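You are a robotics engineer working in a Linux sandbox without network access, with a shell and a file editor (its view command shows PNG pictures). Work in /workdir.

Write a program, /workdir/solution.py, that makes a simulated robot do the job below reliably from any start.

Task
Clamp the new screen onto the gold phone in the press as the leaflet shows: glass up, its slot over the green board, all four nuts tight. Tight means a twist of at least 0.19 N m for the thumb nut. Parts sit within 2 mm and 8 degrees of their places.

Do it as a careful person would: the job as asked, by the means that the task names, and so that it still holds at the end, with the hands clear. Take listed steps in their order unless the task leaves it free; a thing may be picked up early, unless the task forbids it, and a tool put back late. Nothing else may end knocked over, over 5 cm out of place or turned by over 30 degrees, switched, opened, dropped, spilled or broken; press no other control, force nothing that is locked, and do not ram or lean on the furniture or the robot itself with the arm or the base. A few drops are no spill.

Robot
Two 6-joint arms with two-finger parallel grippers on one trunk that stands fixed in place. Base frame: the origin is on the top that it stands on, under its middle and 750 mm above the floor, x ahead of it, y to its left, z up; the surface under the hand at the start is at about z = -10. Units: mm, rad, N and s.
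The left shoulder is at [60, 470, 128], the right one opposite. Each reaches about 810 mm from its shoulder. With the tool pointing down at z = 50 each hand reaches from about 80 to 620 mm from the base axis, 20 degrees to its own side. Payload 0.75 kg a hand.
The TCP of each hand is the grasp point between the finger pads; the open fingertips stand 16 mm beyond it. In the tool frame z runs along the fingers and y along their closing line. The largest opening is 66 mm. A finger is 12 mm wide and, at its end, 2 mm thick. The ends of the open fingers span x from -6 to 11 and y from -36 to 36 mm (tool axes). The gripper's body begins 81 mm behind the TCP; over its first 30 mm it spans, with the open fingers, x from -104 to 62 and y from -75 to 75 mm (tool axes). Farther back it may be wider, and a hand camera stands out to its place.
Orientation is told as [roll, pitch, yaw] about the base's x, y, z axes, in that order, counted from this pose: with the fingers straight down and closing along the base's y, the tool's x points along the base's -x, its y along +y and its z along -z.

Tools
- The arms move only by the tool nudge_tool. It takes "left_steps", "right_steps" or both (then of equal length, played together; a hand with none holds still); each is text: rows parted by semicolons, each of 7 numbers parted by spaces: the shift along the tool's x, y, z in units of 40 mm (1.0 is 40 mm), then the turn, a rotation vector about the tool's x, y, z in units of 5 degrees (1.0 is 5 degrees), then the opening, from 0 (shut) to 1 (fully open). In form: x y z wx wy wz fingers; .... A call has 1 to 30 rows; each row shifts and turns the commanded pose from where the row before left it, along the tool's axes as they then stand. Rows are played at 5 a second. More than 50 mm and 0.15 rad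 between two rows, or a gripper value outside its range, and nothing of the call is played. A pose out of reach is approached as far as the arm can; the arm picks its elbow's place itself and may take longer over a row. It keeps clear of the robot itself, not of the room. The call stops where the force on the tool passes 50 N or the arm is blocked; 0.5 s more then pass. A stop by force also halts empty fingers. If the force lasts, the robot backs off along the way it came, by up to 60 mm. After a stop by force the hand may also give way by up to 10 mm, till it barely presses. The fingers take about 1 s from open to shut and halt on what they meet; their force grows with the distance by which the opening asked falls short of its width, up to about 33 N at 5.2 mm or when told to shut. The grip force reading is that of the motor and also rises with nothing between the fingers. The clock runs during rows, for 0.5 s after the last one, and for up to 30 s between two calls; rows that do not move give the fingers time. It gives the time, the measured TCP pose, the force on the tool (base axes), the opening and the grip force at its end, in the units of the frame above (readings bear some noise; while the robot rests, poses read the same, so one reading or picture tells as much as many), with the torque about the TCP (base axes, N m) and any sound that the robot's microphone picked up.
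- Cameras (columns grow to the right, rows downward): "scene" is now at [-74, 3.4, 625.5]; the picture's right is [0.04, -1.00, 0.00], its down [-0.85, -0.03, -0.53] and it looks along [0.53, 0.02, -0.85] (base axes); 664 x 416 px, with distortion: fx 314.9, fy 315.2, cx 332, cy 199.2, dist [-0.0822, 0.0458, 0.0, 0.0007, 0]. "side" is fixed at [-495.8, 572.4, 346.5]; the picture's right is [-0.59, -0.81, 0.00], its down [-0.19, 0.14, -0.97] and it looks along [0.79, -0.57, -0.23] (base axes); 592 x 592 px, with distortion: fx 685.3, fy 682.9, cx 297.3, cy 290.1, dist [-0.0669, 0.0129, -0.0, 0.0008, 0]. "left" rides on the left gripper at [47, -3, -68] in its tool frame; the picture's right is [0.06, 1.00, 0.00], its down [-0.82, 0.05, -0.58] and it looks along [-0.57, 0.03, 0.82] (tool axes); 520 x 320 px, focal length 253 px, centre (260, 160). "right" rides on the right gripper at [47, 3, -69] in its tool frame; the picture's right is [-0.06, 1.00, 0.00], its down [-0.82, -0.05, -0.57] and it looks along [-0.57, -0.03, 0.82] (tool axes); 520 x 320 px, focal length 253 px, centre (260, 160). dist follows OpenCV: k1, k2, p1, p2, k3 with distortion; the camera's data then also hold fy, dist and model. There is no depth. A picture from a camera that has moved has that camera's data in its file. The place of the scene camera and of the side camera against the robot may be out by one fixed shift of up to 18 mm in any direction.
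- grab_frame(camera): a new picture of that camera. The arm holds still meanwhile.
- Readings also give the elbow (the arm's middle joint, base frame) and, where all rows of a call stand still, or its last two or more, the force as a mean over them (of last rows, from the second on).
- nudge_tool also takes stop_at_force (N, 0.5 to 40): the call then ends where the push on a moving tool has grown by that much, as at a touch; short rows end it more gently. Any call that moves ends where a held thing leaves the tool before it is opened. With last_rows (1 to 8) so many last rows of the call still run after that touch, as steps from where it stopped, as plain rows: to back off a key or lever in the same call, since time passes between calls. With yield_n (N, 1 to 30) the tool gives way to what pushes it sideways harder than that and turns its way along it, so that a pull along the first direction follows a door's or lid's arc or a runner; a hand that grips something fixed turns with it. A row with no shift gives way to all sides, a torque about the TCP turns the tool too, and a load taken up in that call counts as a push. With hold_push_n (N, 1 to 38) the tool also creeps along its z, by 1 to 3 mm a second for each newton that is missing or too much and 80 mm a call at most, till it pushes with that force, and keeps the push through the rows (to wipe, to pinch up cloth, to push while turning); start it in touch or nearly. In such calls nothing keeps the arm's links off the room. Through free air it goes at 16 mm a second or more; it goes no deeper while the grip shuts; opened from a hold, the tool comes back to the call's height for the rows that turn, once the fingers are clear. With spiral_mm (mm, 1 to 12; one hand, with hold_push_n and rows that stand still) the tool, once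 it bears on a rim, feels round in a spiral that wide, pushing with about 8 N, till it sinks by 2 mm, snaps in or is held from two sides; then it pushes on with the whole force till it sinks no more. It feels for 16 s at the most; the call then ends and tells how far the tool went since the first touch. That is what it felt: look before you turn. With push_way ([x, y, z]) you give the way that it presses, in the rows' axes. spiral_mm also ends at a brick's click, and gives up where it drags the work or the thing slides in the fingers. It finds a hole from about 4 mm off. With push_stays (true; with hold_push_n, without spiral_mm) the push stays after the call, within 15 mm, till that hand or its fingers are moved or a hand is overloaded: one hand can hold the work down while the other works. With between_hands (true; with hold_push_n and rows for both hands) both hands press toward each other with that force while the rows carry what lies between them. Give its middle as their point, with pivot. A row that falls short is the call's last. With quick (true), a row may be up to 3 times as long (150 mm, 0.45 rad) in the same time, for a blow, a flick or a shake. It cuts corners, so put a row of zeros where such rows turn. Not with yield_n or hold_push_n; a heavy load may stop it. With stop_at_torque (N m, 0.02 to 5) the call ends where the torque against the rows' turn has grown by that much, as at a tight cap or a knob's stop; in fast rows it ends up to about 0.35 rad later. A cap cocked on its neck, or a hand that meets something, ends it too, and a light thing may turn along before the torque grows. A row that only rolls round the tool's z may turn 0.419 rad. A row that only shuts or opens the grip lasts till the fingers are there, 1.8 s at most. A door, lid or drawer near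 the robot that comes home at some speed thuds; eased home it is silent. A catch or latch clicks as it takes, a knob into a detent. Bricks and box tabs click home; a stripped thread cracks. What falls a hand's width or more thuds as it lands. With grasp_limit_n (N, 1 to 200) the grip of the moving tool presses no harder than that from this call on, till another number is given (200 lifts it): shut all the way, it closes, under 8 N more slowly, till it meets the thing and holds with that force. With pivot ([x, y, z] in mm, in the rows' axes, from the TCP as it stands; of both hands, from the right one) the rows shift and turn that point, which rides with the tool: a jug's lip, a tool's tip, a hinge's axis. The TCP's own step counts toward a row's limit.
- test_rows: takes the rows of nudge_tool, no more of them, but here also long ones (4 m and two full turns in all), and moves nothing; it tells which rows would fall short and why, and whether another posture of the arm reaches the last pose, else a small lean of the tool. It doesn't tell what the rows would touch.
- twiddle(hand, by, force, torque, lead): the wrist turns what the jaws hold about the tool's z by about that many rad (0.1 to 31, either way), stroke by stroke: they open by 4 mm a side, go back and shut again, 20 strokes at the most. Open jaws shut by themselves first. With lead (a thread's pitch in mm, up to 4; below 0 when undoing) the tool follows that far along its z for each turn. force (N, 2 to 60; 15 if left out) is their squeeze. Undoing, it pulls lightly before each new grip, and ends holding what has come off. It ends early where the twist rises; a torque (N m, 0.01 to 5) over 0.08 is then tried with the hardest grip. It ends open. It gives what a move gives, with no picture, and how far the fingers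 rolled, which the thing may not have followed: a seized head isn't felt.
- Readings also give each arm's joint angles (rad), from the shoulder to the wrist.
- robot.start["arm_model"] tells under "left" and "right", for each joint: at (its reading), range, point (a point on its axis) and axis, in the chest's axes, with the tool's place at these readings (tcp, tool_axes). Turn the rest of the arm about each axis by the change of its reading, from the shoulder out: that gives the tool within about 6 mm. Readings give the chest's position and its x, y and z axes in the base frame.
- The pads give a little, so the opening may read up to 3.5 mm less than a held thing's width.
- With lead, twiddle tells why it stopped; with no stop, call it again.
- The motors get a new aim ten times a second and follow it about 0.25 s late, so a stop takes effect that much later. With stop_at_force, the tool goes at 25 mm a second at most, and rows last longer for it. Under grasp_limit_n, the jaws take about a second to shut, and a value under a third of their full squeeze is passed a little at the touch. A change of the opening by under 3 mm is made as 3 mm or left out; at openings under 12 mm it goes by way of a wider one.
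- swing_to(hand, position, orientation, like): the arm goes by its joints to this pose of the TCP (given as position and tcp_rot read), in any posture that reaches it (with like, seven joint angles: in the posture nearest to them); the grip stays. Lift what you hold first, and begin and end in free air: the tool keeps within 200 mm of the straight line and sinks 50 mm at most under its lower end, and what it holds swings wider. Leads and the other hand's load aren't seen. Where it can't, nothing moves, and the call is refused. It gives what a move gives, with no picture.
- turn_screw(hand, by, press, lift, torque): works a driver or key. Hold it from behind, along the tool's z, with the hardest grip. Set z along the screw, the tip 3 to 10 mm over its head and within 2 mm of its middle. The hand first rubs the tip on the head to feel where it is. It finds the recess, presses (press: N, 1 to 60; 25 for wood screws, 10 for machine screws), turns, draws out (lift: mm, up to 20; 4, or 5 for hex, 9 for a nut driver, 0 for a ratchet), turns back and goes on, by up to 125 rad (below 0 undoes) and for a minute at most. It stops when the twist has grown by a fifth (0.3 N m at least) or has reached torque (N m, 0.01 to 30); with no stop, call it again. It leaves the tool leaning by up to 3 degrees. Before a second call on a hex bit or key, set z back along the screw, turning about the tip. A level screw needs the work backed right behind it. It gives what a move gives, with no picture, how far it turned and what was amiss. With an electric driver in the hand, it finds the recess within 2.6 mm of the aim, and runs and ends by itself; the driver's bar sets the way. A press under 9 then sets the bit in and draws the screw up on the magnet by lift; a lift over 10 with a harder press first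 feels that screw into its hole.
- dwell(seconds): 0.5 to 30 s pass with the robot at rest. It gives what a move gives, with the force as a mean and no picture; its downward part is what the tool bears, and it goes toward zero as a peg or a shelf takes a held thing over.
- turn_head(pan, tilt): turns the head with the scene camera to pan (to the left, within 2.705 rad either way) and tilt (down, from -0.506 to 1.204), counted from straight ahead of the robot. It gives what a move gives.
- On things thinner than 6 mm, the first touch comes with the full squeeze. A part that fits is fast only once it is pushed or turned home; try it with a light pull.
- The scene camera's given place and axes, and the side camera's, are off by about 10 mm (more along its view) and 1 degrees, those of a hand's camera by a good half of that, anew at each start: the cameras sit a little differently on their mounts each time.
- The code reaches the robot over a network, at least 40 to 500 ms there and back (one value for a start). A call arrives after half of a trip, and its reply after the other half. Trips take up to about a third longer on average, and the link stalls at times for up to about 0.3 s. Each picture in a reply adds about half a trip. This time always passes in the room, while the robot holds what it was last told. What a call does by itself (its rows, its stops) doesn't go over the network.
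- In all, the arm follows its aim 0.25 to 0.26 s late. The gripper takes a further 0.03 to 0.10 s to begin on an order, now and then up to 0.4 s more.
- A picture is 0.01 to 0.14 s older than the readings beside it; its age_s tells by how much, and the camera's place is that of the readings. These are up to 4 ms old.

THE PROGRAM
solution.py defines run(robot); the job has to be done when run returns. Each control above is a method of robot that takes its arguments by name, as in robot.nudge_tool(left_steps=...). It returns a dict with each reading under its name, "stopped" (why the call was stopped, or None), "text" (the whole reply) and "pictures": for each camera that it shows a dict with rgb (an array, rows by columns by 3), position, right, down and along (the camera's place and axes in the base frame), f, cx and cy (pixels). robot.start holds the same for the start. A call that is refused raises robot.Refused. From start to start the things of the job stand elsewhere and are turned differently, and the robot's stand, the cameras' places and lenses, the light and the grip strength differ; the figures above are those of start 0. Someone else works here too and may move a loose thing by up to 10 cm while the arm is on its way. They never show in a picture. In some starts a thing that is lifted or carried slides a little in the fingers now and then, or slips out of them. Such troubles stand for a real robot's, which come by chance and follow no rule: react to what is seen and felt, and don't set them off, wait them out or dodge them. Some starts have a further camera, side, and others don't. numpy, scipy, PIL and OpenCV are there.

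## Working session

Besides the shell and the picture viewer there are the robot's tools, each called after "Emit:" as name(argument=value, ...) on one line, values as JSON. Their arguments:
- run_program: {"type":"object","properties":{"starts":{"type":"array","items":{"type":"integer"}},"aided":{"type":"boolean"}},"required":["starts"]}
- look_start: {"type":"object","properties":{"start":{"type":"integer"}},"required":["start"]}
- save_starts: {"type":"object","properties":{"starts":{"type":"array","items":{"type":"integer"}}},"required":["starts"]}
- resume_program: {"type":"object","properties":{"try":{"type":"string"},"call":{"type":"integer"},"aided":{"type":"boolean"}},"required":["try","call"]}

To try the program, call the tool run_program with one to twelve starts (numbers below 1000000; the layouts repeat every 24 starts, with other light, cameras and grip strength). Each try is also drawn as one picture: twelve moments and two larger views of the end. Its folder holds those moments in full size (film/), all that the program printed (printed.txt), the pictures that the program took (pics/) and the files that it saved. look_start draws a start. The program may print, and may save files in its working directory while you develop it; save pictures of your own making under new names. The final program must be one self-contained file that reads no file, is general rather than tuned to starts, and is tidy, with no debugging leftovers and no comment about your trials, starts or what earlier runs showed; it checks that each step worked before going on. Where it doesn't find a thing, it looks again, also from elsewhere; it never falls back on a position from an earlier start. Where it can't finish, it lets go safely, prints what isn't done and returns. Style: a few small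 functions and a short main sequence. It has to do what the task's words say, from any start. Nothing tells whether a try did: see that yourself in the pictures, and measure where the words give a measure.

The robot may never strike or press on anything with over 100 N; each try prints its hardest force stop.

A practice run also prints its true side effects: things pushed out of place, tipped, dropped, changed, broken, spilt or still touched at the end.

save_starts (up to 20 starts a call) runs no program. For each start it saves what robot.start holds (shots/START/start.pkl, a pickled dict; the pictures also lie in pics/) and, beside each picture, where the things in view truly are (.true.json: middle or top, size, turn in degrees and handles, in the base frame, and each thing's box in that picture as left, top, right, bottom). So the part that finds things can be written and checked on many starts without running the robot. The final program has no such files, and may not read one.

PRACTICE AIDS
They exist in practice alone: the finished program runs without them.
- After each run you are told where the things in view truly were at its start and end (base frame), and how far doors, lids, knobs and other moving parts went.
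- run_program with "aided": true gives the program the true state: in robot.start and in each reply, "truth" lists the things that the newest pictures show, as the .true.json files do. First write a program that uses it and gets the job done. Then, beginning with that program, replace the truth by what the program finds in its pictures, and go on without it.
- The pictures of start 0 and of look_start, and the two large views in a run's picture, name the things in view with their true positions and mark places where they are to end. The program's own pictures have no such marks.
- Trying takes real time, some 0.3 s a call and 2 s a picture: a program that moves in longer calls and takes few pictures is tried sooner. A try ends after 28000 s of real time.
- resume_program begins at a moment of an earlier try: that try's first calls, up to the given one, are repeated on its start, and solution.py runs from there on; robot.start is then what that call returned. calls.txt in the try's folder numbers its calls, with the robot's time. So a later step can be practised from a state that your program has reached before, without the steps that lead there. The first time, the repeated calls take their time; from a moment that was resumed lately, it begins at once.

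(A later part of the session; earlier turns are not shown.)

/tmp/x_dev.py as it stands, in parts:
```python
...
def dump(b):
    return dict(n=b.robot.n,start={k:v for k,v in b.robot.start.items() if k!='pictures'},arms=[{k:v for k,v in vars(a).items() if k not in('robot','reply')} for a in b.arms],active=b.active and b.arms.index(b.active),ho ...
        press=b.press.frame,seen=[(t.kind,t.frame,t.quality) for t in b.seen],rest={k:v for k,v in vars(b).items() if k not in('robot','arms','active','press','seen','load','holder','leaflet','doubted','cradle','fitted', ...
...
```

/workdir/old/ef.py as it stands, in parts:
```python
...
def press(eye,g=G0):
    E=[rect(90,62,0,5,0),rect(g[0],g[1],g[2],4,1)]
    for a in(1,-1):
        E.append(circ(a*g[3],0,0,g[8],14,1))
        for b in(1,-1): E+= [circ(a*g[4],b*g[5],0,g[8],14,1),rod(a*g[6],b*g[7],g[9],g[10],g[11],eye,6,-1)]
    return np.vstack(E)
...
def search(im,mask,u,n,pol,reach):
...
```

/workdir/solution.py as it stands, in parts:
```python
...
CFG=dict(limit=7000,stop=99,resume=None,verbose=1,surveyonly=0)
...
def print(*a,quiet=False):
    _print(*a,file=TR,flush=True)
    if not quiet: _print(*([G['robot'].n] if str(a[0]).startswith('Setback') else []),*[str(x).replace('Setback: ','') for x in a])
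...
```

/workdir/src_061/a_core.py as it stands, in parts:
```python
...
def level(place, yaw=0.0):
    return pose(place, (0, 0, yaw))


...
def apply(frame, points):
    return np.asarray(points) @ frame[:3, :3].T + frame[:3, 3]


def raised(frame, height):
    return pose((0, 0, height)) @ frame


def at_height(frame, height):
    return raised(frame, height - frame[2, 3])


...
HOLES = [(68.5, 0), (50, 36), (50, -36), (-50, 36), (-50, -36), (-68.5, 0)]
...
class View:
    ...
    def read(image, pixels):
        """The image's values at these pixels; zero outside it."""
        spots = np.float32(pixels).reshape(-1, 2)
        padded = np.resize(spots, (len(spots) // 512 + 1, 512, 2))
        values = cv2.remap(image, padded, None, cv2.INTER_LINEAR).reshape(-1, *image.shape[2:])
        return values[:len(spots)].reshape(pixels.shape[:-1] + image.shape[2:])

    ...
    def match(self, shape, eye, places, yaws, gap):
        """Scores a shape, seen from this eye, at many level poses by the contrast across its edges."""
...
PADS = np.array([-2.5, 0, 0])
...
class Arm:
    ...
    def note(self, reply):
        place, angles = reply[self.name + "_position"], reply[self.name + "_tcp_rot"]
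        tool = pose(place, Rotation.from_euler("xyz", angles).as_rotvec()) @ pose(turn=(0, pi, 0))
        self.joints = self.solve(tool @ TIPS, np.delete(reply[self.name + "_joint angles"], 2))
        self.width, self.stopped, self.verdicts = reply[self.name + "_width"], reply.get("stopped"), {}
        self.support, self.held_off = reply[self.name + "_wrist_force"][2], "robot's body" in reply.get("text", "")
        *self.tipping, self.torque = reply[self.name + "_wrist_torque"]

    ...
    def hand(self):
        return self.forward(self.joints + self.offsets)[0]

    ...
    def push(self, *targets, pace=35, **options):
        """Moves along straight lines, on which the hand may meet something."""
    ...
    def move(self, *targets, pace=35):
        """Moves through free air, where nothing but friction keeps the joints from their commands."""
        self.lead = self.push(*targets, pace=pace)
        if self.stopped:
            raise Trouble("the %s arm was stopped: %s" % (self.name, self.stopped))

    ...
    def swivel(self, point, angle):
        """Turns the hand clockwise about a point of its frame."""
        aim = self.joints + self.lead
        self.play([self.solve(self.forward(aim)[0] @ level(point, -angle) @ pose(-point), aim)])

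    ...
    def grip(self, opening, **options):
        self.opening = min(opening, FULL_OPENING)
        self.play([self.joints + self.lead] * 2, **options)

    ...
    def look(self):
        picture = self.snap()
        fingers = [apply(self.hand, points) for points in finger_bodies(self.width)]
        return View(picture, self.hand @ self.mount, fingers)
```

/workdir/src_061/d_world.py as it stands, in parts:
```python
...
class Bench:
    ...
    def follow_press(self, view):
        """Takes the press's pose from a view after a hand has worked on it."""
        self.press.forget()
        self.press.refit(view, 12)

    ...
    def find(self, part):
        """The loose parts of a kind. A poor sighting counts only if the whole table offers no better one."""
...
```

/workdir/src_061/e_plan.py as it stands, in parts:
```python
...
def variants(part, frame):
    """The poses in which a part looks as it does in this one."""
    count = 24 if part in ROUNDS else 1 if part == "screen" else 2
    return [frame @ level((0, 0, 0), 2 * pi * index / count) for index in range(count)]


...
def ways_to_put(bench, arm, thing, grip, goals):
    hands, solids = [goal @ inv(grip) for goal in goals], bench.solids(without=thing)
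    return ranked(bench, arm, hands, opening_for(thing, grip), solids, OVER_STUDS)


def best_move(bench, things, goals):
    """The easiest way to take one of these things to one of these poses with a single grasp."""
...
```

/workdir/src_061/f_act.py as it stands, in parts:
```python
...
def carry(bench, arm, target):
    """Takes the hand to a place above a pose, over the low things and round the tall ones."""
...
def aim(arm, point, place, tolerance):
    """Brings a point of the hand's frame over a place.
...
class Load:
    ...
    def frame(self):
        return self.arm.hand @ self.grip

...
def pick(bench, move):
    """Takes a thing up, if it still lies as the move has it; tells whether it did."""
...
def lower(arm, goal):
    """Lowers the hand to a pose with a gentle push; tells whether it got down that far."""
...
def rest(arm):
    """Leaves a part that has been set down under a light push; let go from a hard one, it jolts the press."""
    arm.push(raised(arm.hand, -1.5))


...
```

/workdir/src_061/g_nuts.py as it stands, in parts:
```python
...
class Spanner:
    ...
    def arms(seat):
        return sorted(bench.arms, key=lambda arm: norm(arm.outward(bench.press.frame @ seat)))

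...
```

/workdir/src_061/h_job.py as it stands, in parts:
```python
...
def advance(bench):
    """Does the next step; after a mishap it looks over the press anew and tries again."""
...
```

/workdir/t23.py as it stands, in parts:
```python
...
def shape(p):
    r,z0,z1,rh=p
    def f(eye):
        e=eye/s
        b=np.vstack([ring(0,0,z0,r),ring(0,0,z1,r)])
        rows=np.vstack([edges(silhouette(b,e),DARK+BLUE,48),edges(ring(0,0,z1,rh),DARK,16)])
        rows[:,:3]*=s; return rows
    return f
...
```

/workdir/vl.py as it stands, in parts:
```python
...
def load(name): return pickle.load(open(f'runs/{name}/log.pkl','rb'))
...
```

```bash
cd /workdir && cat > x_open.py <<'E'
import numpy as np
MODE='same'
#CFG
def show(T):
    P=[t for t in T if 'press base' in t['name']]
    if not P: return 'no press'
    P=P[0]; a=np.radians(P['yaw']); R=np.array([[np.cos(a),np.sin(a)],[-np.sin(a),np.cos(a)]])
    s='P%s/%.1f/%.1f'%(P['centre'],P['yaw'],P['tilt'])
    for t in T:
        p=R@(np.array(t['centre'])-P['centre'])[:2]
        if 'peg' in t['name'] or np.hypot(*p)<20 and t is not P: s+=' (%.1f %.1f %.1f t%.1f)'%(*p,t['centre'][2]-P['foot_top_z'][0],t['tilt'])
    return s.replace('.0','')
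def run(robot):
    print(robot.start['right_width'],robot.start['right_grasp_force'],show(robot.start.get('truth',[])))
    def go(rows,**k):
        o=robot.nudge_tool(right_steps='; '.join(' '.join('%.4f'%x for x in r) for r in rows),**k); print(o['right_width'],o['right_grasp_force'],'heard' in o['text'],show(o.get('truth',[]))); return o
    Z=[0]*6; w=robot.start['right_width']
    if MODE=='same': go([Z+[1]]*2)
    if MODE=='wait': go([Z+[0]]*20); go([Z+[1]]*2)
    if MODE=='steps':
        for d in (3.2,6.4): go([Z+[(w+d)/66]]*2)
        go([Z+[1]]*2)
E
cp x_open.py solution.py
```

```text
(no output)
```

Emit:
resume_program(try="061_start123", call=504, aided=true)

```text
start 123: the program ran to its end; ended at 576 s after 1 calls; force stops 0; side effects: none; picture: runs/062_start123/film.png
truly, at the start (base frame, mm): press base middle [229.0, 64.0, 30.0], turned 1.0 degrees; brass peg middle [393.0, 203.0, 12.0], turned 178.0 degrees; brass peg middle [238.0, 329.0, 12.0], turned 163.0 degrees; brass peg middle [342.0, 203.0, 12.0], turned -86.0 degrees; brass peg middle [408.0, 243.0, 12.0], turned 33.0 degrees; brass peg middle [449.0, 234.0, 12.0], turned 170.0 degrees; brass peg middle [396.0, -215.0, 12.0], turned -163.0 degrees; gold phone middle [128.0, -81.0, -1.0], turned 50.0 degrees; new screen middle [268.0, -210.0, 7.0], turned 25.0 degrees; blue rubber pad middle [161.0, -328.0, -2.0], turned -170.0 degrees; pressure plate middle [448.0, -315.0, 0.0], turned 41.0 degrees; red clamp bar middle [304.0, -66.0, 0.0], turned -92.0 degrees; red clamp bar middle [452.0, -101.0, 0.0], turned -3.0 degrees; yellow washer middle [408.0, 342.0, -2.0], turned 131.0 degrees; yellow washer middle [229.0, 373.0, -2.0], turned -78.0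 degrees; yellow washer middle [306.0, 290.0, -2.0], turned 50.0 degrees
truly, at the end (base frame, mm): press base middle [230.0, 64.0, 30.0], turned 1.0 degrees; brass peg middle [296.0, 65.0, 16.0], turned 137.0 degrees; brass peg middle [163.0, 62.0, 16.0], turned 136.0 degrees; brass peg middle [180.0, 98.0, 16.0], turned -15.0 degrees; brass peg middle [162.0, 23.0, 14.0], turned 106.0 degrees; brass peg middle [277.0, 28.0, 17.0], turned -14.0 degrees; brass peg middle [278.0, 100.0, 16.0], turned -134.0 degrees; gold phone middle [230.0, 63.0, 15.0], turned -179.0 degrees; new screen middle [231.0, 63.0, 20.0], turned 179.0 degrees; blue rubber pad middle [161.0, -328.0, -2.0], turned -170.0 degrees; pressure plate middle [448.0, -315.0, 0.0], turned 41.0 degrees; red clamp bar middle [304.0, -66.0, 0.0], turned -92.0 degrees; red clamp bar middle [452.0, -101.0, 0.0], turned -3.0 degrees; yellow washer middle [408.0, 342.0, -2.0], turned 131.0 degrees; yellow washer middle [229.0, 373.0, -2.0], turned -78.0 degrees; yellow washer middle [306.0, 290.0, -2.0], turned 50.0 degrees
56.5 4.2 P[230, 64, 30]/1/0 (66 -0.2 21 t0) (-67 -0.8 21 t0) (-49.4 34.9 21 t0) (-48.6 -35.2 21 t0) (48.4 -34.8 21 t0) (47.6 35.2 21 t0) (-1 0 20 t0) (-1 0 29 t0)
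65.9 0.0 False P[230, 64, 30]/1/0 (66 -0.2 21 t0) (-67 -0.8 21 t0) (-49.4 34.9 21 t0) (-68.7 -39.8 19 t90) (46.4 -36.8 22 t10) (48.6 35.2 21 t0) (-0 -1 20 t0) (1 -1 25 t0)
```

```bash
cd /workdir; cat > t107.py <<'E'
import pickle,glob,collections,numpy as np
T=collections.defaultdict(lambda:[0,0])
for f in sorted(glob.glob('runs/060_*/R.pkl')):
    for r in pickle.load(open(f,'rb')):
        s=r['s']
        if not(s[0] and s[1]): continue
        if r['part']=='peg':
            if len(s[0]['pegs'])!=len(s[1]['pegs']): continue
            i=np.argmin(np.linalg.norm(s[0]['pegs'][:,:2]-r['at'][:2],axis=1)); d=s[0]['pegs'][i,2]-s[1]['pegs'][i,2]
        else:
            if not(s[0][r['part']] and s[1][r['part']]): continue
            d=s[0][r['part']][0][0][2]-s[1][r['part']][0][0][2]
        e=s[1]['seated']<s[0]['seated']; k=(r['part'],int(round(d))); T[k][0]+=1; T[k][1]+=e
for k in sorted(T): print(k,T[k])
E
python t107.py; ls runs/058_start17; cat > t108.py <<'E'
import re,glob,sys
for f in sorted(glob.glob('runs/061_*/trace.txt')+glob.glob('runs/051_*/trace.txt')):
    L=open(f).read().split('\n'); s=None; out=[]
    for i,l in enumerate(L):
        m=re.match(r'survey \d+ s ([\d.]+)',l)
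        if m: s=float(m[1])
        m=re.search(r'CONFIRM (phone|screen|pad|plate)',l)
        if m:
            z=g=None
            for l2 in L[i::-1][:70]:
                a=re.search(r'(rest|lower) z([\d.-]+) \[(.*?)\]',l2)
                if a and z is None: z=float(a[2])+float(a[3].split()[2])
                a=re.search(r' load .*\[(.*?)\]',l2)
                if a and g is None: g=float(a[1].split()[2])
            seat=(14+dict(phone=2,screen=10,pad=12.4,plate=18.4)[m[1]])*s
            out.append('%s %.1f+%.1f'%(m[1][:2],z-seat,g))
    print(f[5:17],s,' | '.join(out))
E
python t108.py
```

```text
('peg', 0) [90, 2]
('phone', 0) [116, 1]
('phone', 1) [21, 1]
('phone', 2) [14, 0]
('phone', 3) [12, 0]
('phone', 4) [2, 0]
('screen', -1) [1, 0]
('screen', 0) [55, 0]
('screen', 1) [18, 0]
('screen', 2) [4, 0]
('screen', 3) [2, 0]
('screen', 4) [4, 0]
('screen', 6) [1, 0]
('screen', 7) [1, 0]
('screen', 8) [1, 0]
('screen', 9) [2, 0]
('screen', 10) [1, 0]
('screen', 11) [1, 0]
R.pkl
calls.txt
film
film.png
log.pkl
pics
printed.txt
solution.py
trace.txt
051_start110 0.957 ph 0.7+0.2 | sc 1.3+2.3 | pa 1.5+-2.1 | pl 2.3+-2.6
051_start49/ 1.057 ph 2.1+-0.5 | sc 2.3+2.0
051_start50/ 0.929 
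051_start51/ 0.976 ph 2.2+-0.2 | sc 1.5+3.4 | pa 2.1+-1.2 | pl 3.4+-2.9
051_start55/ 1.035 ph 3.7+-2.6
051_start63/ 1.074 ph 0.6+1.1
051_start67/ 0.93 ph 1.8+0.5 | sc 1.1+3.1 | pa 0.8+-0.6 | pl 2.2+-3.2
051_start69/ 1.022 ph 3.8+-3.0 | sc 0.9+2.0 | pa 2.1+-0.7 | pl 3.8+-3.0
051_start71/ 1.042 ph 1.4+0.3 | sc 2.0+3.1 | pa 1.0+-1.0 | pl 2.6+-1.7
051_start96/ 0.962 ph 1.2+0.2 | sc 1.7+2.8
061_start120 0.96 ph 1.2+-0.7 | sc 1.4+3.9
061_start121 1.056 ph 2.2+-0.6 | sc 2.0+2.5 | pa 1.7+-1.5 | pl 2.1+-3.0
061_start122 0.931 ph 1.5+-0.1 | sc 2.2+-1.3 | pa 1.8+-1.8 | pl 1.2+-1.4
061_start123 0.975 ph 1.8+-0.5 | sc 1.5+2.8 | pa 2.8+-0.1 | pl 1.6+-1.8
061_start125 0.946 ph 2.0+0.6Traceback (most recent call last):
  File "/workdir/t108.py", line 16, in <module>
    out.append('%s %.1f+%.1f'%(m[1][:2],z-seat,g))
               ~~~~~~~~~~~~~~^~~~~~~~~~~~~~~~~~~~
TypeError: must be real number, not NoneType
```

```bash
cd /workdir && cat >> x_open.py <<'E'
    if MODE=='time':
        import time
        def dw(n,s=3):
            out=[]
            for _ in range(n):
                t=time.time(); o=robot.dwell(seconds=s); out.append('%.1f'%(time.time()-t))
            print('dwell',*out,show(o['truth']))
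        dw(4); t=time.time(); go([Z+[1]]*2); print('open %.1f'%(time.time()-t)); dw(4); go([[0,0,-.5,0,0,0,1]]*4); dw(3); go([[0,0,-.5,0,0,0,1]]*4); dw(2)
E
sed "s/^#CFG/MODE='time'/" x_open.py > solution.py
```

```text
(no output)
```

Emit:
resume_program(try="061_start123", call=504, aided=true)

```text
start 123: the program ran to its end; ended at 624 s after 16 calls; force stops 0; side effects: none; picture: runs/063_start123/film.png
truly, at the start (base frame, mm): press base middle [229.0, 64.0, 30.0], turned 1.0 degrees; brass peg middle [393.0, 203.0, 12.0], turned 178.0 degrees; brass peg middle [238.0, 329.0, 12.0], turned 163.0 degrees; brass peg middle [342.0, 203.0, 12.0], turned -86.0 degrees; brass peg middle [408.0, 243.0, 12.0], turned 33.0 degrees; brass peg middle [449.0, 234.0, 12.0], turned 170.0 degrees; brass peg middle [396.0, -215.0, 12.0], turned -163.0 degrees; gold phone middle [128.0, -81.0, -1.0], turned 50.0 degrees; new screen middle [268.0, -210.0, 7.0], turned 25.0 degrees; blue rubber pad middle [161.0, -328.0, -2.0], turned -170.0 degrees; pressure plate middle [448.0, -315.0, 0.0], turned 41.0 degrees; red clamp bar middle [304.0, -66.0, 0.0], turned -92.0 degrees; red clamp bar middle [452.0, -101.0, 0.0], turned -3.0 degrees; yellow washer middle [408.0, 342.0, -2.0], turned 131.0 degrees; yellow washer middle [229.0, 373.0, -2.0], turned -78.0 degrees; yellow washer middle [306.0, 290.0, -2.0], turned 50.0 degrees
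truly, at the end (base frame, mm): press base middle [229.0, 63.0, 30.0], turned 1.0 degrees; brass peg middle [296.0, 65.0, 16.0], turned 150.0 degrees; brass peg middle [163.0, 63.0, 16.0], turned 136.0 degrees; brass peg middle [180.0, 98.0, 16.0], turned -46.0 degrees; brass peg middle [139.0, -39.0, 1.0], turned -6.0 degrees; brass peg middle [278.0, 29.0, 16.0], turned 46.0 degrees; brass peg middle [277.0, 99.0, 16.0], turned -134.0 degrees; gold phone middle [230.0, 63.0, 15.0], turned -178.0 degrees; new screen middle [228.0, 62.0, 20.0], turned -178.0 degrees; blue rubber pad middle [161.0, -328.0, -2.0], turned -170.0 degrees; pressure plate middle [448.0, -315.0, 0.0], turned 41.0 degrees; red clamp bar middle [304.0, -66.0, 0.0], turned -92.0 degrees; red clamp bar middle [452.0, -101.0, 0.0], turned -3.0 degrees; yellow washer middle [408.0, 342.0, -2.0], turned 131.0 degrees; yellow washer middle [229.0, 373.0, -2.0], turned -78.0 degrees; yellow washer middle [306.0, 290.0, -2.0], turned 50.0 degrees
56.5 4.2 P[230, 64, 30]/1/0 (66 -0.2 21 t0) (-67 -0.8 21 t0) (-49.4 34.9 21 t0) (-48.6 -35.2 21 t0) (48.4 -34.8 21 t0) (47.6 35.2 21 t0) (-1 0 20 t0) (-1 0 29 t0)
dwell 5.6 5.9 5.9 5.8 P[230, 64, 30]/1/0 (66 -0.2 21 t0) (-67 -0.8 21 t0) (-49.4 34.9 21 t0) (-48.6 -35.2 21 t0) (48.4 -34.8 21 t0) (47.6 35.2 21 t0) (-1 0 20 t0) (-1 0 29 t0)
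65.9 0.1 False P[229, 63, 30]/1/0 (67 0.8 21 t0) (-66 1.2 21 t0) (-47.4 35.8 21 t0) (-89.8 -100.4 6 t90) (48.4 -34.8 21 t0) (48.6 35.2 21 t0) (1 -0 20 t0) (-1 -1 25 t0)
open 2.7
dwell 1.5 1.4 1.4 1.5 P[229, 63, 30]/1/0 (67 0.8 21 t0) (-66 1.2 21 t0) (-48.4 35.8 21 t0) (-91.8 -100.4 6 t90) (48.4 -34.8 21 t0) (48.6 35.2 21 t0) (1 -0 20 t0) (-1 -1 25 t0)
65.9 0.1 False P[229, 63, 30]/1/0 (67 0.8 21 t0) (-66 1.2 21 t0) (-48.4 35.8 21 t0) (-91.8 -100.4 6 t90) (48.4 -34.8 21 t0) (48.6 35.2 21 t0) (1 -0 20 t0) (-1 -1 25 t0)
dwell 1.4 1.4 1.4 P[229, 63, 30]/1/0 (67 0.8 21 t0) (-66 1.2 21 t0) (-48.4 35.8 21 t0) (-91.8 -100.4 6 t90) (48.4 -34.8 21 t0) (48.6 35.2 21 t0) (1 -0 20 t0) (-1 -1 25 t0)
65.9 0.0 False P[229, 63, 30]/1/0 (67 0.8 21 t0) (-66 1.2 21 t0) (-48.4 35.8 21 t0) (-91.8 -100.4 6 t90) (48.4 -34.8 21 t0) (48.6 35.2 21 t0) (1 -0 20 t0) (-1 -1 25 t0)
dwell 1.4 1.4 P[229, 63, 30]/1/0 (67 0.8 21 t0) (-66 1.2 21 t0) (-48.4 35.8 21 t0) (-91.8 -100.4 6 t90) (48.4 -34.8 21 t0) (48.6 35.2 21 t0) (1 -0 20 t0) (-1 -1 25 t0)
```

```bash
cd /workdir; sed -i "s/ t%.1f)'%(\*p,t\['centre'\]\[2\]-P\['foot_top_z'\]\[0\],t\['tilt'\])/ t%.1f y%.0f)'%(*p.round(),t['centre'][2]-P['foot_top_z'][0],t['tilt'],t['yaw'])/" x_open.py; cat >> x_open.py <<'E'
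    if MODE=='small':
        import time
        def dw():
            t=time.time(); o=robot.dwell(seconds=2); print('dwell %.1f'%(time.time()-t))
        for d in (-1,2.2,5.4):
            go([Z+[(w+d)/66]]*2); dw()
E
sed "s/^#CFG/MODE='small'/" x_open.py > solution.py
```

```text
(no output)
```

Emit:
resume_program(try="061_start123", call=504, aided=true)

```text
start 123: the program ran to its end; ended at 585 s after 6 calls; force stops 0; side effects: none; picture: runs/064_start123/film.png
truly, at the start (base frame, mm): press base middle [229.0, 64.0, 30.0], turned 1.0 degrees; brass peg middle [393.0, 203.0, 12.0], turned 178.0 degrees; brass peg middle [238.0, 329.0, 12.0], turned 163.0 degrees; brass peg middle [342.0, 203.0, 12.0], turned -86.0 degrees; brass peg middle [408.0, 243.0, 12.0], turned 33.0 degrees; brass peg middle [449.0, 234.0, 12.0], turned 170.0 degrees; brass peg middle [396.0, -215.0, 12.0], turned -163.0 degrees; gold phone middle [128.0, -81.0, -1.0], turned 50.0 degrees; new screen middle [268.0, -210.0, 7.0], turned 25.0 degrees; blue rubber pad middle [161.0, -328.0, -2.0], turned -170.0 degrees; pressure plate middle [448.0, -315.0, 0.0], turned 41.0 degrees; red clamp bar middle [304.0, -66.0, 0.0], turned -92.0 degrees; red clamp bar middle [452.0, -101.0, 0.0], turned -3.0 degrees; yellow washer middle [408.0, 342.0, -2.0], turned 131.0 degrees; yellow washer middle [229.0, 373.0, -2.0], turned -78.0 degrees; yellow washer middle [306.0, 290.0, -2.0], turned 50.0 degrees
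truly, at the end (base frame, mm): press base middle [230.0, 64.0, 30.0], turned 1.0 degrees; brass peg middle [296.0, 65.0, 16.0], turned 148.0 degrees; brass peg middle [163.0, 62.0, 16.0], turned 136.0 degrees; brass peg middle [181.0, 98.0, 16.0], turned -44.0 degrees; brass peg middle [182.0, 28.0, 16.0], turned 46.0 degrees; brass peg middle [279.0, 30.0, 16.0], turned 47.0 degrees; brass peg middle [277.0, 100.0, 16.0], turned -121.0 degrees; gold phone middle [230.0, 64.0, 15.0], turned -178.0 degrees; new screen middle [231.0, 64.0, 20.0], turned -178.0 degrees; blue rubber pad middle [161.0, -328.0, -2.0], turned -170.0 degrees; pressure plate middle [448.0, -315.0, 0.0], turned 41.0 degrees; red clamp bar middle [304.0, -66.0, 0.0], turned -92.0 degrees; red clamp bar middle [452.0, -101.0, 0.0], turned -3.0 degrees; yellow washer middle [408.0, 342.0, -2.0], turned 131.0 degrees; yellow washer middle [229.0, 373.0, -2.0], turned -78.0 degrees; yellow washer middle [306.0, 290.0, -2.0], turned 50.0 degrees
56.5 4.2 P[230, 64, 30]/1/0 (66 -0 21 t0 y149) (-67 -1 21 t0 y134) (-49 35 21 t0 y-41) (-49 -35 21 t0 y34) (48 -35 21 t0 y49) (48 35 21 t0 y-118) (-1 0 20 t0 y-179) (-1 0 29 t0 y-179)
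56.5 4.3 False P[230, 64, 30]/1/0 (66 -0 21 t0 y149) (-67 -1 21 t0 y134) (-49 35 21 t0 y-41) (-49 -35 21 t0 y34) (48 -35 21 t0 y49) (48 35 21 t0 y-118) (-1 0 20 t0 y-179) (-1 0 29 t0 y-179)
dwell 5.0
60.1 0.1 False P[230, 64, 30]/1/0 (66 -0 21 t0 y148) (-67 -1 21 t0 y136) (-48 35 21 t0 y-44) (-49 -35 21 t0 y46) (48 -35 21 t0 y47) (48 35 21 t0 y-121) (0 0 20 t0 y-178) (1 -0 25 t0 y-178)
dwell 1.5
63.0 0.1 False P[230, 64, 30]/1/0 (66 -0 21 t0 y148) (-67 -1 21 t0 y136) (-48 35 21 t0 y-44) (-49 -35 21 t0 y46) (48 -35 21 t0 y47) (48 35 21 t0 y-121) (0 0 20 t0 y-178) (1 -0 25 t0 y-178)
dwell 1.2
```

```bash
cd /workdir && grep "^step" runs/061_start123/trace.txt | sed -n 7,9p; cat > x_drop.py <<'E'

def st():
    T=G['truth']; P=[t for t in T if 'press base' in t['name']][0]; F=level((*P['centre'][:2],P['foot_top_z'][0]),np.radians(P['yaw']))
    g=lambda k:np.array([(*apply(inv(F),t['centre']),t['tilt'],t['yaw']) for t in T if k in t['name']])
    return g('peg'),g('phone')[0],g('screen')[0]
def clamp(b):
    G['bench']=b; arm=b.arms[0]; S=G['robot'].r.start
    for a in b.arms: a.note(S)
    m=[m for m in pickle.load(open(CFG['resume'][0],'rb'))['moves'] if m['n']==503][0]; arm.lead=m['goal']+m['lead']-arm.joints; arm.opening=0; G['truth']=S['truth']; b.active=arm
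    H0=arm.hand; out={}
    def drop(mode):
        p0,f0,s0=st(); arm.grip(66 if mode=='full' else arm.width+3.2); p1,f1,s1=st()
        ok=p0[:,3]<5; d=abs((p1[:,4]-p0[:,4]+180)%360-180)[ok]; e=(p1[ok,3]>20).sum()
        out.setdefault(mode,[]).append('%.0f%s:%s'%(s0[2]-s1[2],'p'*int(f0[2]-f1[2]>1),'E%d'%e if e else '%.0f'%d.max())); arm.grip(66); return (p1[:,3]<5).sum()
    drop('small')
    for i in range(44):
        arm.move(raised(H0,10)); arm.move(raised(H0,1.5)); aim(arm,PADS,apply(H0,PADS),.6)
        for _ in range(3):
            if arm.hand[2,3]>H0[2,3]+1.2: arm.push(raised(arm.hand,-1.5))
        arm.grip(0,grasp_limit_n=12)
        if arm.width<50: arm.grip(66); continue
        arm.move(raised(arm.hand,5)); aim(arm,PADS,apply(H0,PADS),.6); arm.grip(0,grasp_limit_n=3)
        if drop('small' if i<12 or i%2 else 'full')<3 or time.time()-T0>800: break
    for k in out: print(k,*out[k])
    raise Halt
E
./dev "resume=('/workdir/runs/061_start123/log.pkl',$(grep "^step 7" runs/061_start123/trace.txt | head -1 | awk '{print $5}'))" x_drop.py
```

```text
step 6 phone call 269 t 514
step 7 screen call 475 t 605
step 8 pad call 508 t 672
1949 solution.py
```

Emit:
resume_program(try="061_start123", call=504, aided=true)

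```text
start 123: the program ran to its end; ended at 1013 s after 395 calls; force stops 0; side effects: none; picture: runs/065_start123/film.png
truly, at the start (base frame, mm): press base middle [229.0, 64.0, 30.0], turned 1.0 degrees; brass peg middle [393.0, 203.0, 12.0], turned 178.0 degrees; brass peg middle [238.0, 329.0, 12.0], turned 163.0 degrees; brass peg middle [342.0, 203.0, 12.0], turned -86.0 degrees; brass peg middle [408.0, 243.0, 12.0], turned 33.0 degrees; brass peg middle [449.0, 234.0, 12.0], turned 170.0 degrees; brass peg middle [396.0, -215.0, 12.0], turned -163.0 degrees; gold phone middle [128.0, -81.0, -1.0], turned 50.0 degrees; new screen middle [268.0, -210.0, 7.0], turned 25.0 degrees; blue rubber pad middle [161.0, -328.0, -2.0], turned -170.0 degrees; pressure plate middle [448.0, -315.0, 0.0], turned 41.0 degrees; red clamp bar middle [304.0, -66.0, 0.0], turned -92.0 degrees; red clamp bar middle [452.0, -101.0, 0.0], turned -3.0 degrees; yellow washer middle [408.0, 342.0, -2.0], turned 131.0 degrees; yellow washer middle [229.0, 373.0, -2.0], turned -78.0 degrees; yellow washer middle [306.0, 290.0, -2.0], turned 50.0 degrees
truly, at the end (base frame, mm): press base middle [230.0, 64.0, 30.0], turned 1.0 degrees; brass peg middle [441.0, 95.0, 1.0], turned 17.0 degrees; brass peg middle [164.0, 63.0, 16.0], turned 136.0 degrees; brass peg middle [181.0, 98.0, 16.0], turned -13.0 degrees; brass peg middle [161.0, 11.0, 14.0], turned 123.0 degrees; brass peg middle [279.0, 29.0, 16.0], turned 16.0 degrees; brass peg middle [278.0, 100.0, 16.0], turned -134.0 degrees; gold phone middle [263.0, 64.0, 15.0], turned -179.0 degrees; new screen middle [301.0, 67.0, 20.0], turned -176.0 degrees; blue rubber pad middle [161.0,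 -328.0, -2.0], turned -170.0 degrees; pressure plate middle [448.0, -315.0, 0.0], turned 41.0 degrees; red clamp bar middle [304.0, -66.0, 0.0], turned -92.0 degrees; red clamp bar middle [452.0, -101.0, 0.0], turned -3.0 degrees; yellow washer middle [408.0, 342.0, -2.0], turned 131.0 degrees; yellow washer middle [229.0, 373.0, -2.0], turned -78.0 degrees; yellow washer middle [306.0, 290.0, -2.0], turned 50.0 degrees
   !! stopped 622  row 2 (right hand): the held thing left the tool; the commanded pose is now the
   !! stopped 866  row 4 (right hand): the held thing left the tool; the commanded pose is now the
Stopping, since the right arm was stopped: stopped in row 4 (right hand): the held thing left the tool; the commanded pose is now the measured one.
Not done: a screen is not in its place; a pad is not in its place; a plate is not in its place; a bar is not in its place; a washer is not in its place; a nut is not in its place; the nuts are not all tight.
end: fitted 7 call 870 t 442 cpu 4
```

```bash
cd /workdir && grep -n "EJECT\|stopped" runs/065_start123/trace.txt | cut -c1-150; ./tt 065_start123 0 500 | head -30; grep -c . runs/065_start123/trace.txt
```

```text
117:   !! stopped 622  row 2 (right hand): the held thing left the tool; the commanded pose is now the
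316:   !! stopped 866  row 4 (right hand): the held thing left the tool; the commanded pose is now the
319:Stopping, since the right arm was stopped: stopped in row 4 (right hand): the held thing left the tool; the commanded pose is now the measured one
 476 grip 59.4 0.0
 477 grip 65.5 0.0
 478 move z34.8 [ 0. 1.6 1.9 0.3 -0.1 -0. ] F [-0.1 -0.8 -6.1]
 479 move z26.3 [ 0. -0.2 0.5 0. -0.1 0.1] F [0.5 2.9 3. ]
 480 clamp z25.3 [-0.2 0.1 -0.7 -0.1 -0. 0. ] F [-0.3 0.8 2.7]
 481 grip 56.9 9.9
 482 move z26.2 [ 0. -0. -2.5 -0.2 -0. 0.1] F [-0.6 -1. -5.7]
 484 trim [0.4 1.8] moved [0.2 1.8]
 485 grip 57.2 4.5
 486 grip 60.1 0.1
 487 grip 65.9 0.1
 488 move z34.8 [ 0.8 2. 1.2 0.7 -0.3 -0. ] F [ 2.5 7.3 -3.6]
 489 move z26.3 [-0.6 -2.2 -3. -0.4 0.1 0. ] F [-0.6 -2.4 2.4]
 491 trim [0.6 2.2] moved [-0.2 1.7]
 492 grip 56.9 10.1
 493 move z24.9 [ 0. 0.2 1.8 0.2 0. -0. ] F [-1. -1.5 -6.5]
 495 trim [1. 1.3] moved [ 1. -0.]
 497 trim [0. 0.7] moved [0.9 1.9]
 498 grip 57.2 3.5
 499 grip 60.1 0.1
 500 grip 65.9 0.1
324
```

```bash
cd /workdir && tail -22 runs/065_start123/trace.txt | cut -c1-120| sed 's/  */ /g'; sed -n 108,124p runs/065_start123/trace.txt | cut -c1-120| sed 's/  */ /g'; rm -f v/a.png; python - <<'E'
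import cv2
im=cv2.imread('/workdir/runs/065_start123/film.png'); print(im.shape); cv2.imwrite('/workdir/v/a.png',cv2.resize(im,None,fx=.7,fy=.7))
E
```

```text
 850 move z34.8 [-0.1 1.2 1. 0.7 -0.2 -0.3] F [ 1.2 0.9 -4. ]
 851 move z26.3 [-0.3 -1.6 -2.7 -0.6 0.1 0.1] F [-2.3 -6.4 0.8]
 853 trim [0.3 1.6] moved [0.5 1.9]
 854 grip 56.9 9.4
 855 move z27.7 [ 0.1 0.4 0.8 0.2 -0.1 -0. ] F [-0.6 1.9 -7.1]
 857 trim [-0.5 -0.8] moved [-0.1 -0.3]
 858 grip 57.2 4.4
 859 grip 60.1 0.1
 860 grip 65.9 0.1
 861 move z34.8 [ 0. 0.2 1.2 0.2 -0.1 0. ] F [ 6.8 18. -1.6]
 862 move z26.3 [ 0. -0.6 0.2 -0.1 -0.1 -0.1] F [0.6 3.1 2.4]
 864 trim [-0. 0.6] moved [ 0. -0.1]
 865 grip 56.9 9.4
 !! stopped 866 row 4 (right hand): the held thing left the tool; the commanded pose is now the
 866 move z29.1 [ 1. 2.9 4.8 0.8 -0.3 -0.1] F [3.2 8.3 2. ]
 TROUBLE 866 move
Stopping, since the right arm was stopped: stopped in row 4 (right hand): the held thing left the tool; the commanded po
 867 grip 51.1 0.1
 868 move z110.0 [ -0.4 -3.5 -15.3 -2. 0.4 0.1] F [ -6.3 -19.3 -3.2]
 870 move z190.0 [-1.4 0.4 -1.3 1.8 0.2 0.7] F [5.8 2.9 1.6]
Not done: a screen is not in its place; a pad is not in its place; a plate is not in its place; a bar is not in its plac
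end: fitted 7 call 870 t 442 cpu 4 
 609 grip 65.9 0.1
 610 move z34.8 [-0.7 0.5 -0.5 0.2 -0.1 -0. ] F [ 1.1 4.1 -4.5]
 611 move z26.3 [-0.8 -0.3 -0.7 -0. 0.1 -0. ] F [1.2 2.8 3.1]
 613 trim [0.8 0.3] moved [ 0.1 -1.1]
 615 trim [0.3 0.7] moved [ 0.2 -0. ]
 616 grip 56.9 10.0
 617 move z28.3 [ 0.2 0.8 -0.3 -0. -0. -0. ] F [-0.3 0. -6.4]
 619 trim [-0.3 -1.4] moved [0.2 0.7]
 621 trim [-0.2 -1.1] moved [ 0.2 -1.6]
 !! stopped 622 row 2 (right hand): the held thing left the tool; the commanded pose is now the
 622 grip 40.7 0.0
 623 grip 43.9 0.0
 624 grip 65.9 0.1
 625 move z34.8 [-0.6 -1.3 -4.3 -0.8 0.2 0.3] F [ -5.3 -17.6 -1.2]
 626 move z26.3 [-1. -0.1 0.9 0.2 0.2 -0. ] F [ 5.2 18. -0.3]
 628 trim [1. 0.1] moved [ 0.4 -0.2]
 629 clamp z24.5 [-0.2 -1. 1.1 -0.3 -0.1 -0. ] F [-0.4 0. 1. ]
(1000, 1280, 3)
```

View /workdir/v/a.png

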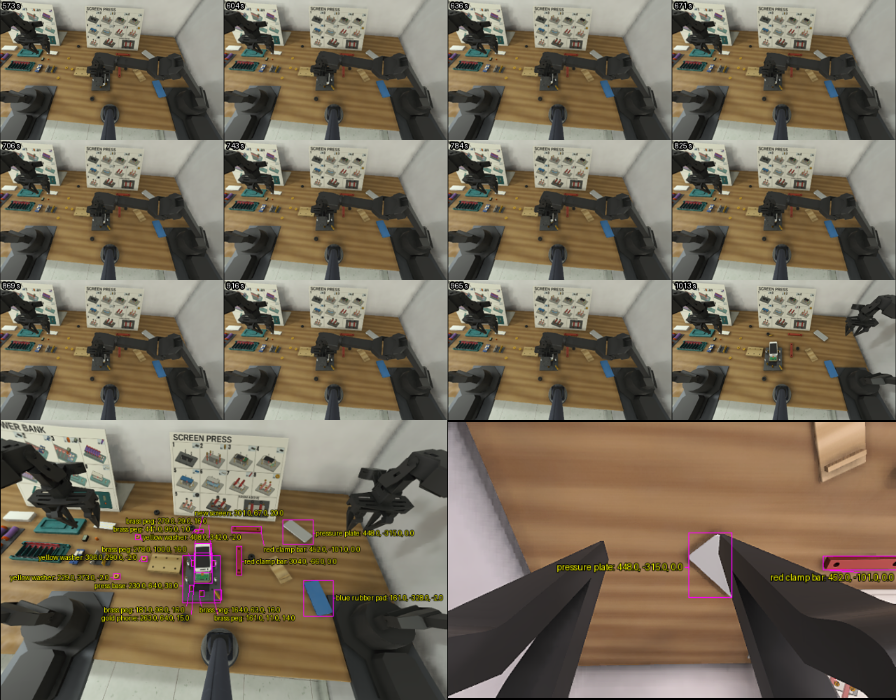

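```bash
cd /workdir && ls runs/065_start123/film; rm -f v/a.png; python - <<'E'
import cv2,glob,numpy as np
F=sorted(glob.glob('/workdir/runs/065_start123/film/*'))
I=[cv2.imread(f) for f in F]; print([i.shape for i in I][:2])
h,w=I[0].shape[:2]
cv2.imwrite('/workdir/v/a.png',np.hstack([cv2.resize(I[k][int(.3*h):int(.75*h),int(.33*w):int(.6*w)],None,fx=2,fy=2) for k in (1,5,10,11)]))
E
```

```text
00_573s.png
01_604s.png
02_636s.png
03_671s.png
04_706s.png
05_743s.png
06_784s.png
07_825s.png
08_869s.png
09_916s.png
10_965s.png
11_1013s.png
[(400, 640, 3), (400, 640, 3)]
```

View /workdir/v/a.png

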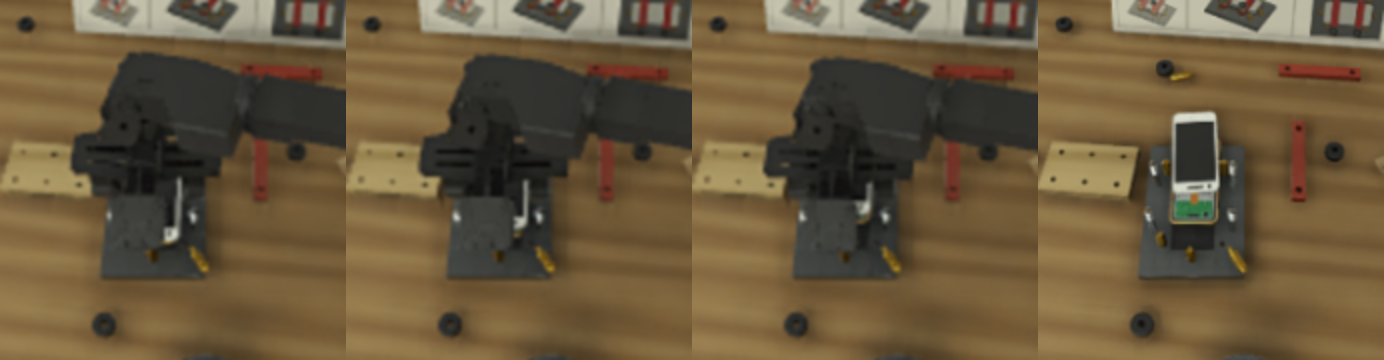

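```bash
cd /workdir; cat > x_yaw.py <<'E'

RNG=np.random.default_rng(); R=[]; POSES=[]
def st():
    T=G['truth']; P=[t for t in T if 'press base' in t['name']]
    if not P: return None
    P=P[0]; F=level((*P['centre'][:2],P['foot_top_z'][0]),np.radians(P['yaw']))
    g=lambda k:np.array([(*apply(inv(F),t['centre']),t['tilt'],t['yaw']-P['yaw']) for t in T if k in t['name']])
    return g('peg'),g('clamp bar')
def rec(tag,f):
    a=st(); t=time.time(); c=G['clock']; f(); R.append((tag,a,st(),(time.time()-t)/(G['clock']-c))); pickle.dump(R,open('R.pkl','wb'))
_rel=release
def release(b):
    POSES.append((b.load.arm,inv(b.press.frame)@b.load.arm.hand,b.load.grip[:3,3].copy())); rec('insert',lambda:_rel(b))
def go(b,arm,rel,point,opening):
    arm.opening=66; carry(b,arm,b.press.frame@rel); b.follow_press(arm.look()); arm.opening=opening; H=b.press.frame@rel
    arm.move(raised(H,50),raised(H,22)); aim(arm,point,apply(H,point),1); lower(arm,at_height(arm.hand,H[2,3]+1.5)); aim(arm,point,apply(H,point),.7)
def clamp(b):
    G['bench']=b
    while len(b.fitted)<6: advance(b)
    poses=[p for p in POSES if min(norm(apply(p[1],p[2])[:2]-np.array(h)*b.scale) for h in HOLES)<4]
    goals=variants('bar',b.press.frame@level((0,0,16*b.scale)))
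    for _ in range(5):
        m=best_move(b,b.find('bar'),goals)
        with suppress(Trouble):
            if pick(b,m): break
    arm=m.arm; H=next(ways_to_put(b,arm,m.thing,b.load.grip,goals))[1]; carry(b,arm,H); arm.move(raised(H,60),raised(H,10)); lower(arm,raised(H,0)); rest(arm); release(b); bar=POSES[-1]
    def letgo(tag): arm.grip(0,grasp_limit_n=3); rec(tag,lambda:arm.grip(32))
    k=int(RNG.integers(3))
    while time.time()-T0<1650:
        for a,rel,point in sorted(poses,key=lambda p:p[0] is arm):
            S=st()
            if S and not any(norm(p[:2]-apply(rel,point)[:2])<5 and p[3]<12 for p in S[0]): continue
            go(b,a,rel,point,23); a.grip(0,grasp_limit_n=12); a.swivel(point*(1,0,0),RNG.uniform(-.27,.27)); a.grip(0,grasp_limit_n=3); rec('twist',lambda:a.grip(23)); a.move(raised(a.hand,60))
        arm=bar[0]; go(b,arm,bar[1],PADS,32); H=arm.hand; k+=1
        if k%3==2:
            for d in (3,6,9):
                arm.move(raised(H,10)); rec('tap%d'%d,lambda:arm.push(raised(H,-3-d),raised(H,10)))
            lower(arm,raised(H,1.5))
        for h in ((0,.7,1.4,2,3,4.5) if k%3==0 else (4.5,)):
            arm.grip(0,grasp_limit_n=12); z=arm.hand
            if h: arm.move(raised(z,h))
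            letgo('%s%.1f'%(('graded','direct','tapped')[k%3],h)); lower(arm,raised(H,1.5))
        arm.move(raised(arm.hand,70))
    G['conf']=[]; raise Halt
E
./dev "limit=1900" x_yaw.py
```

```text
1968 solution.py
```

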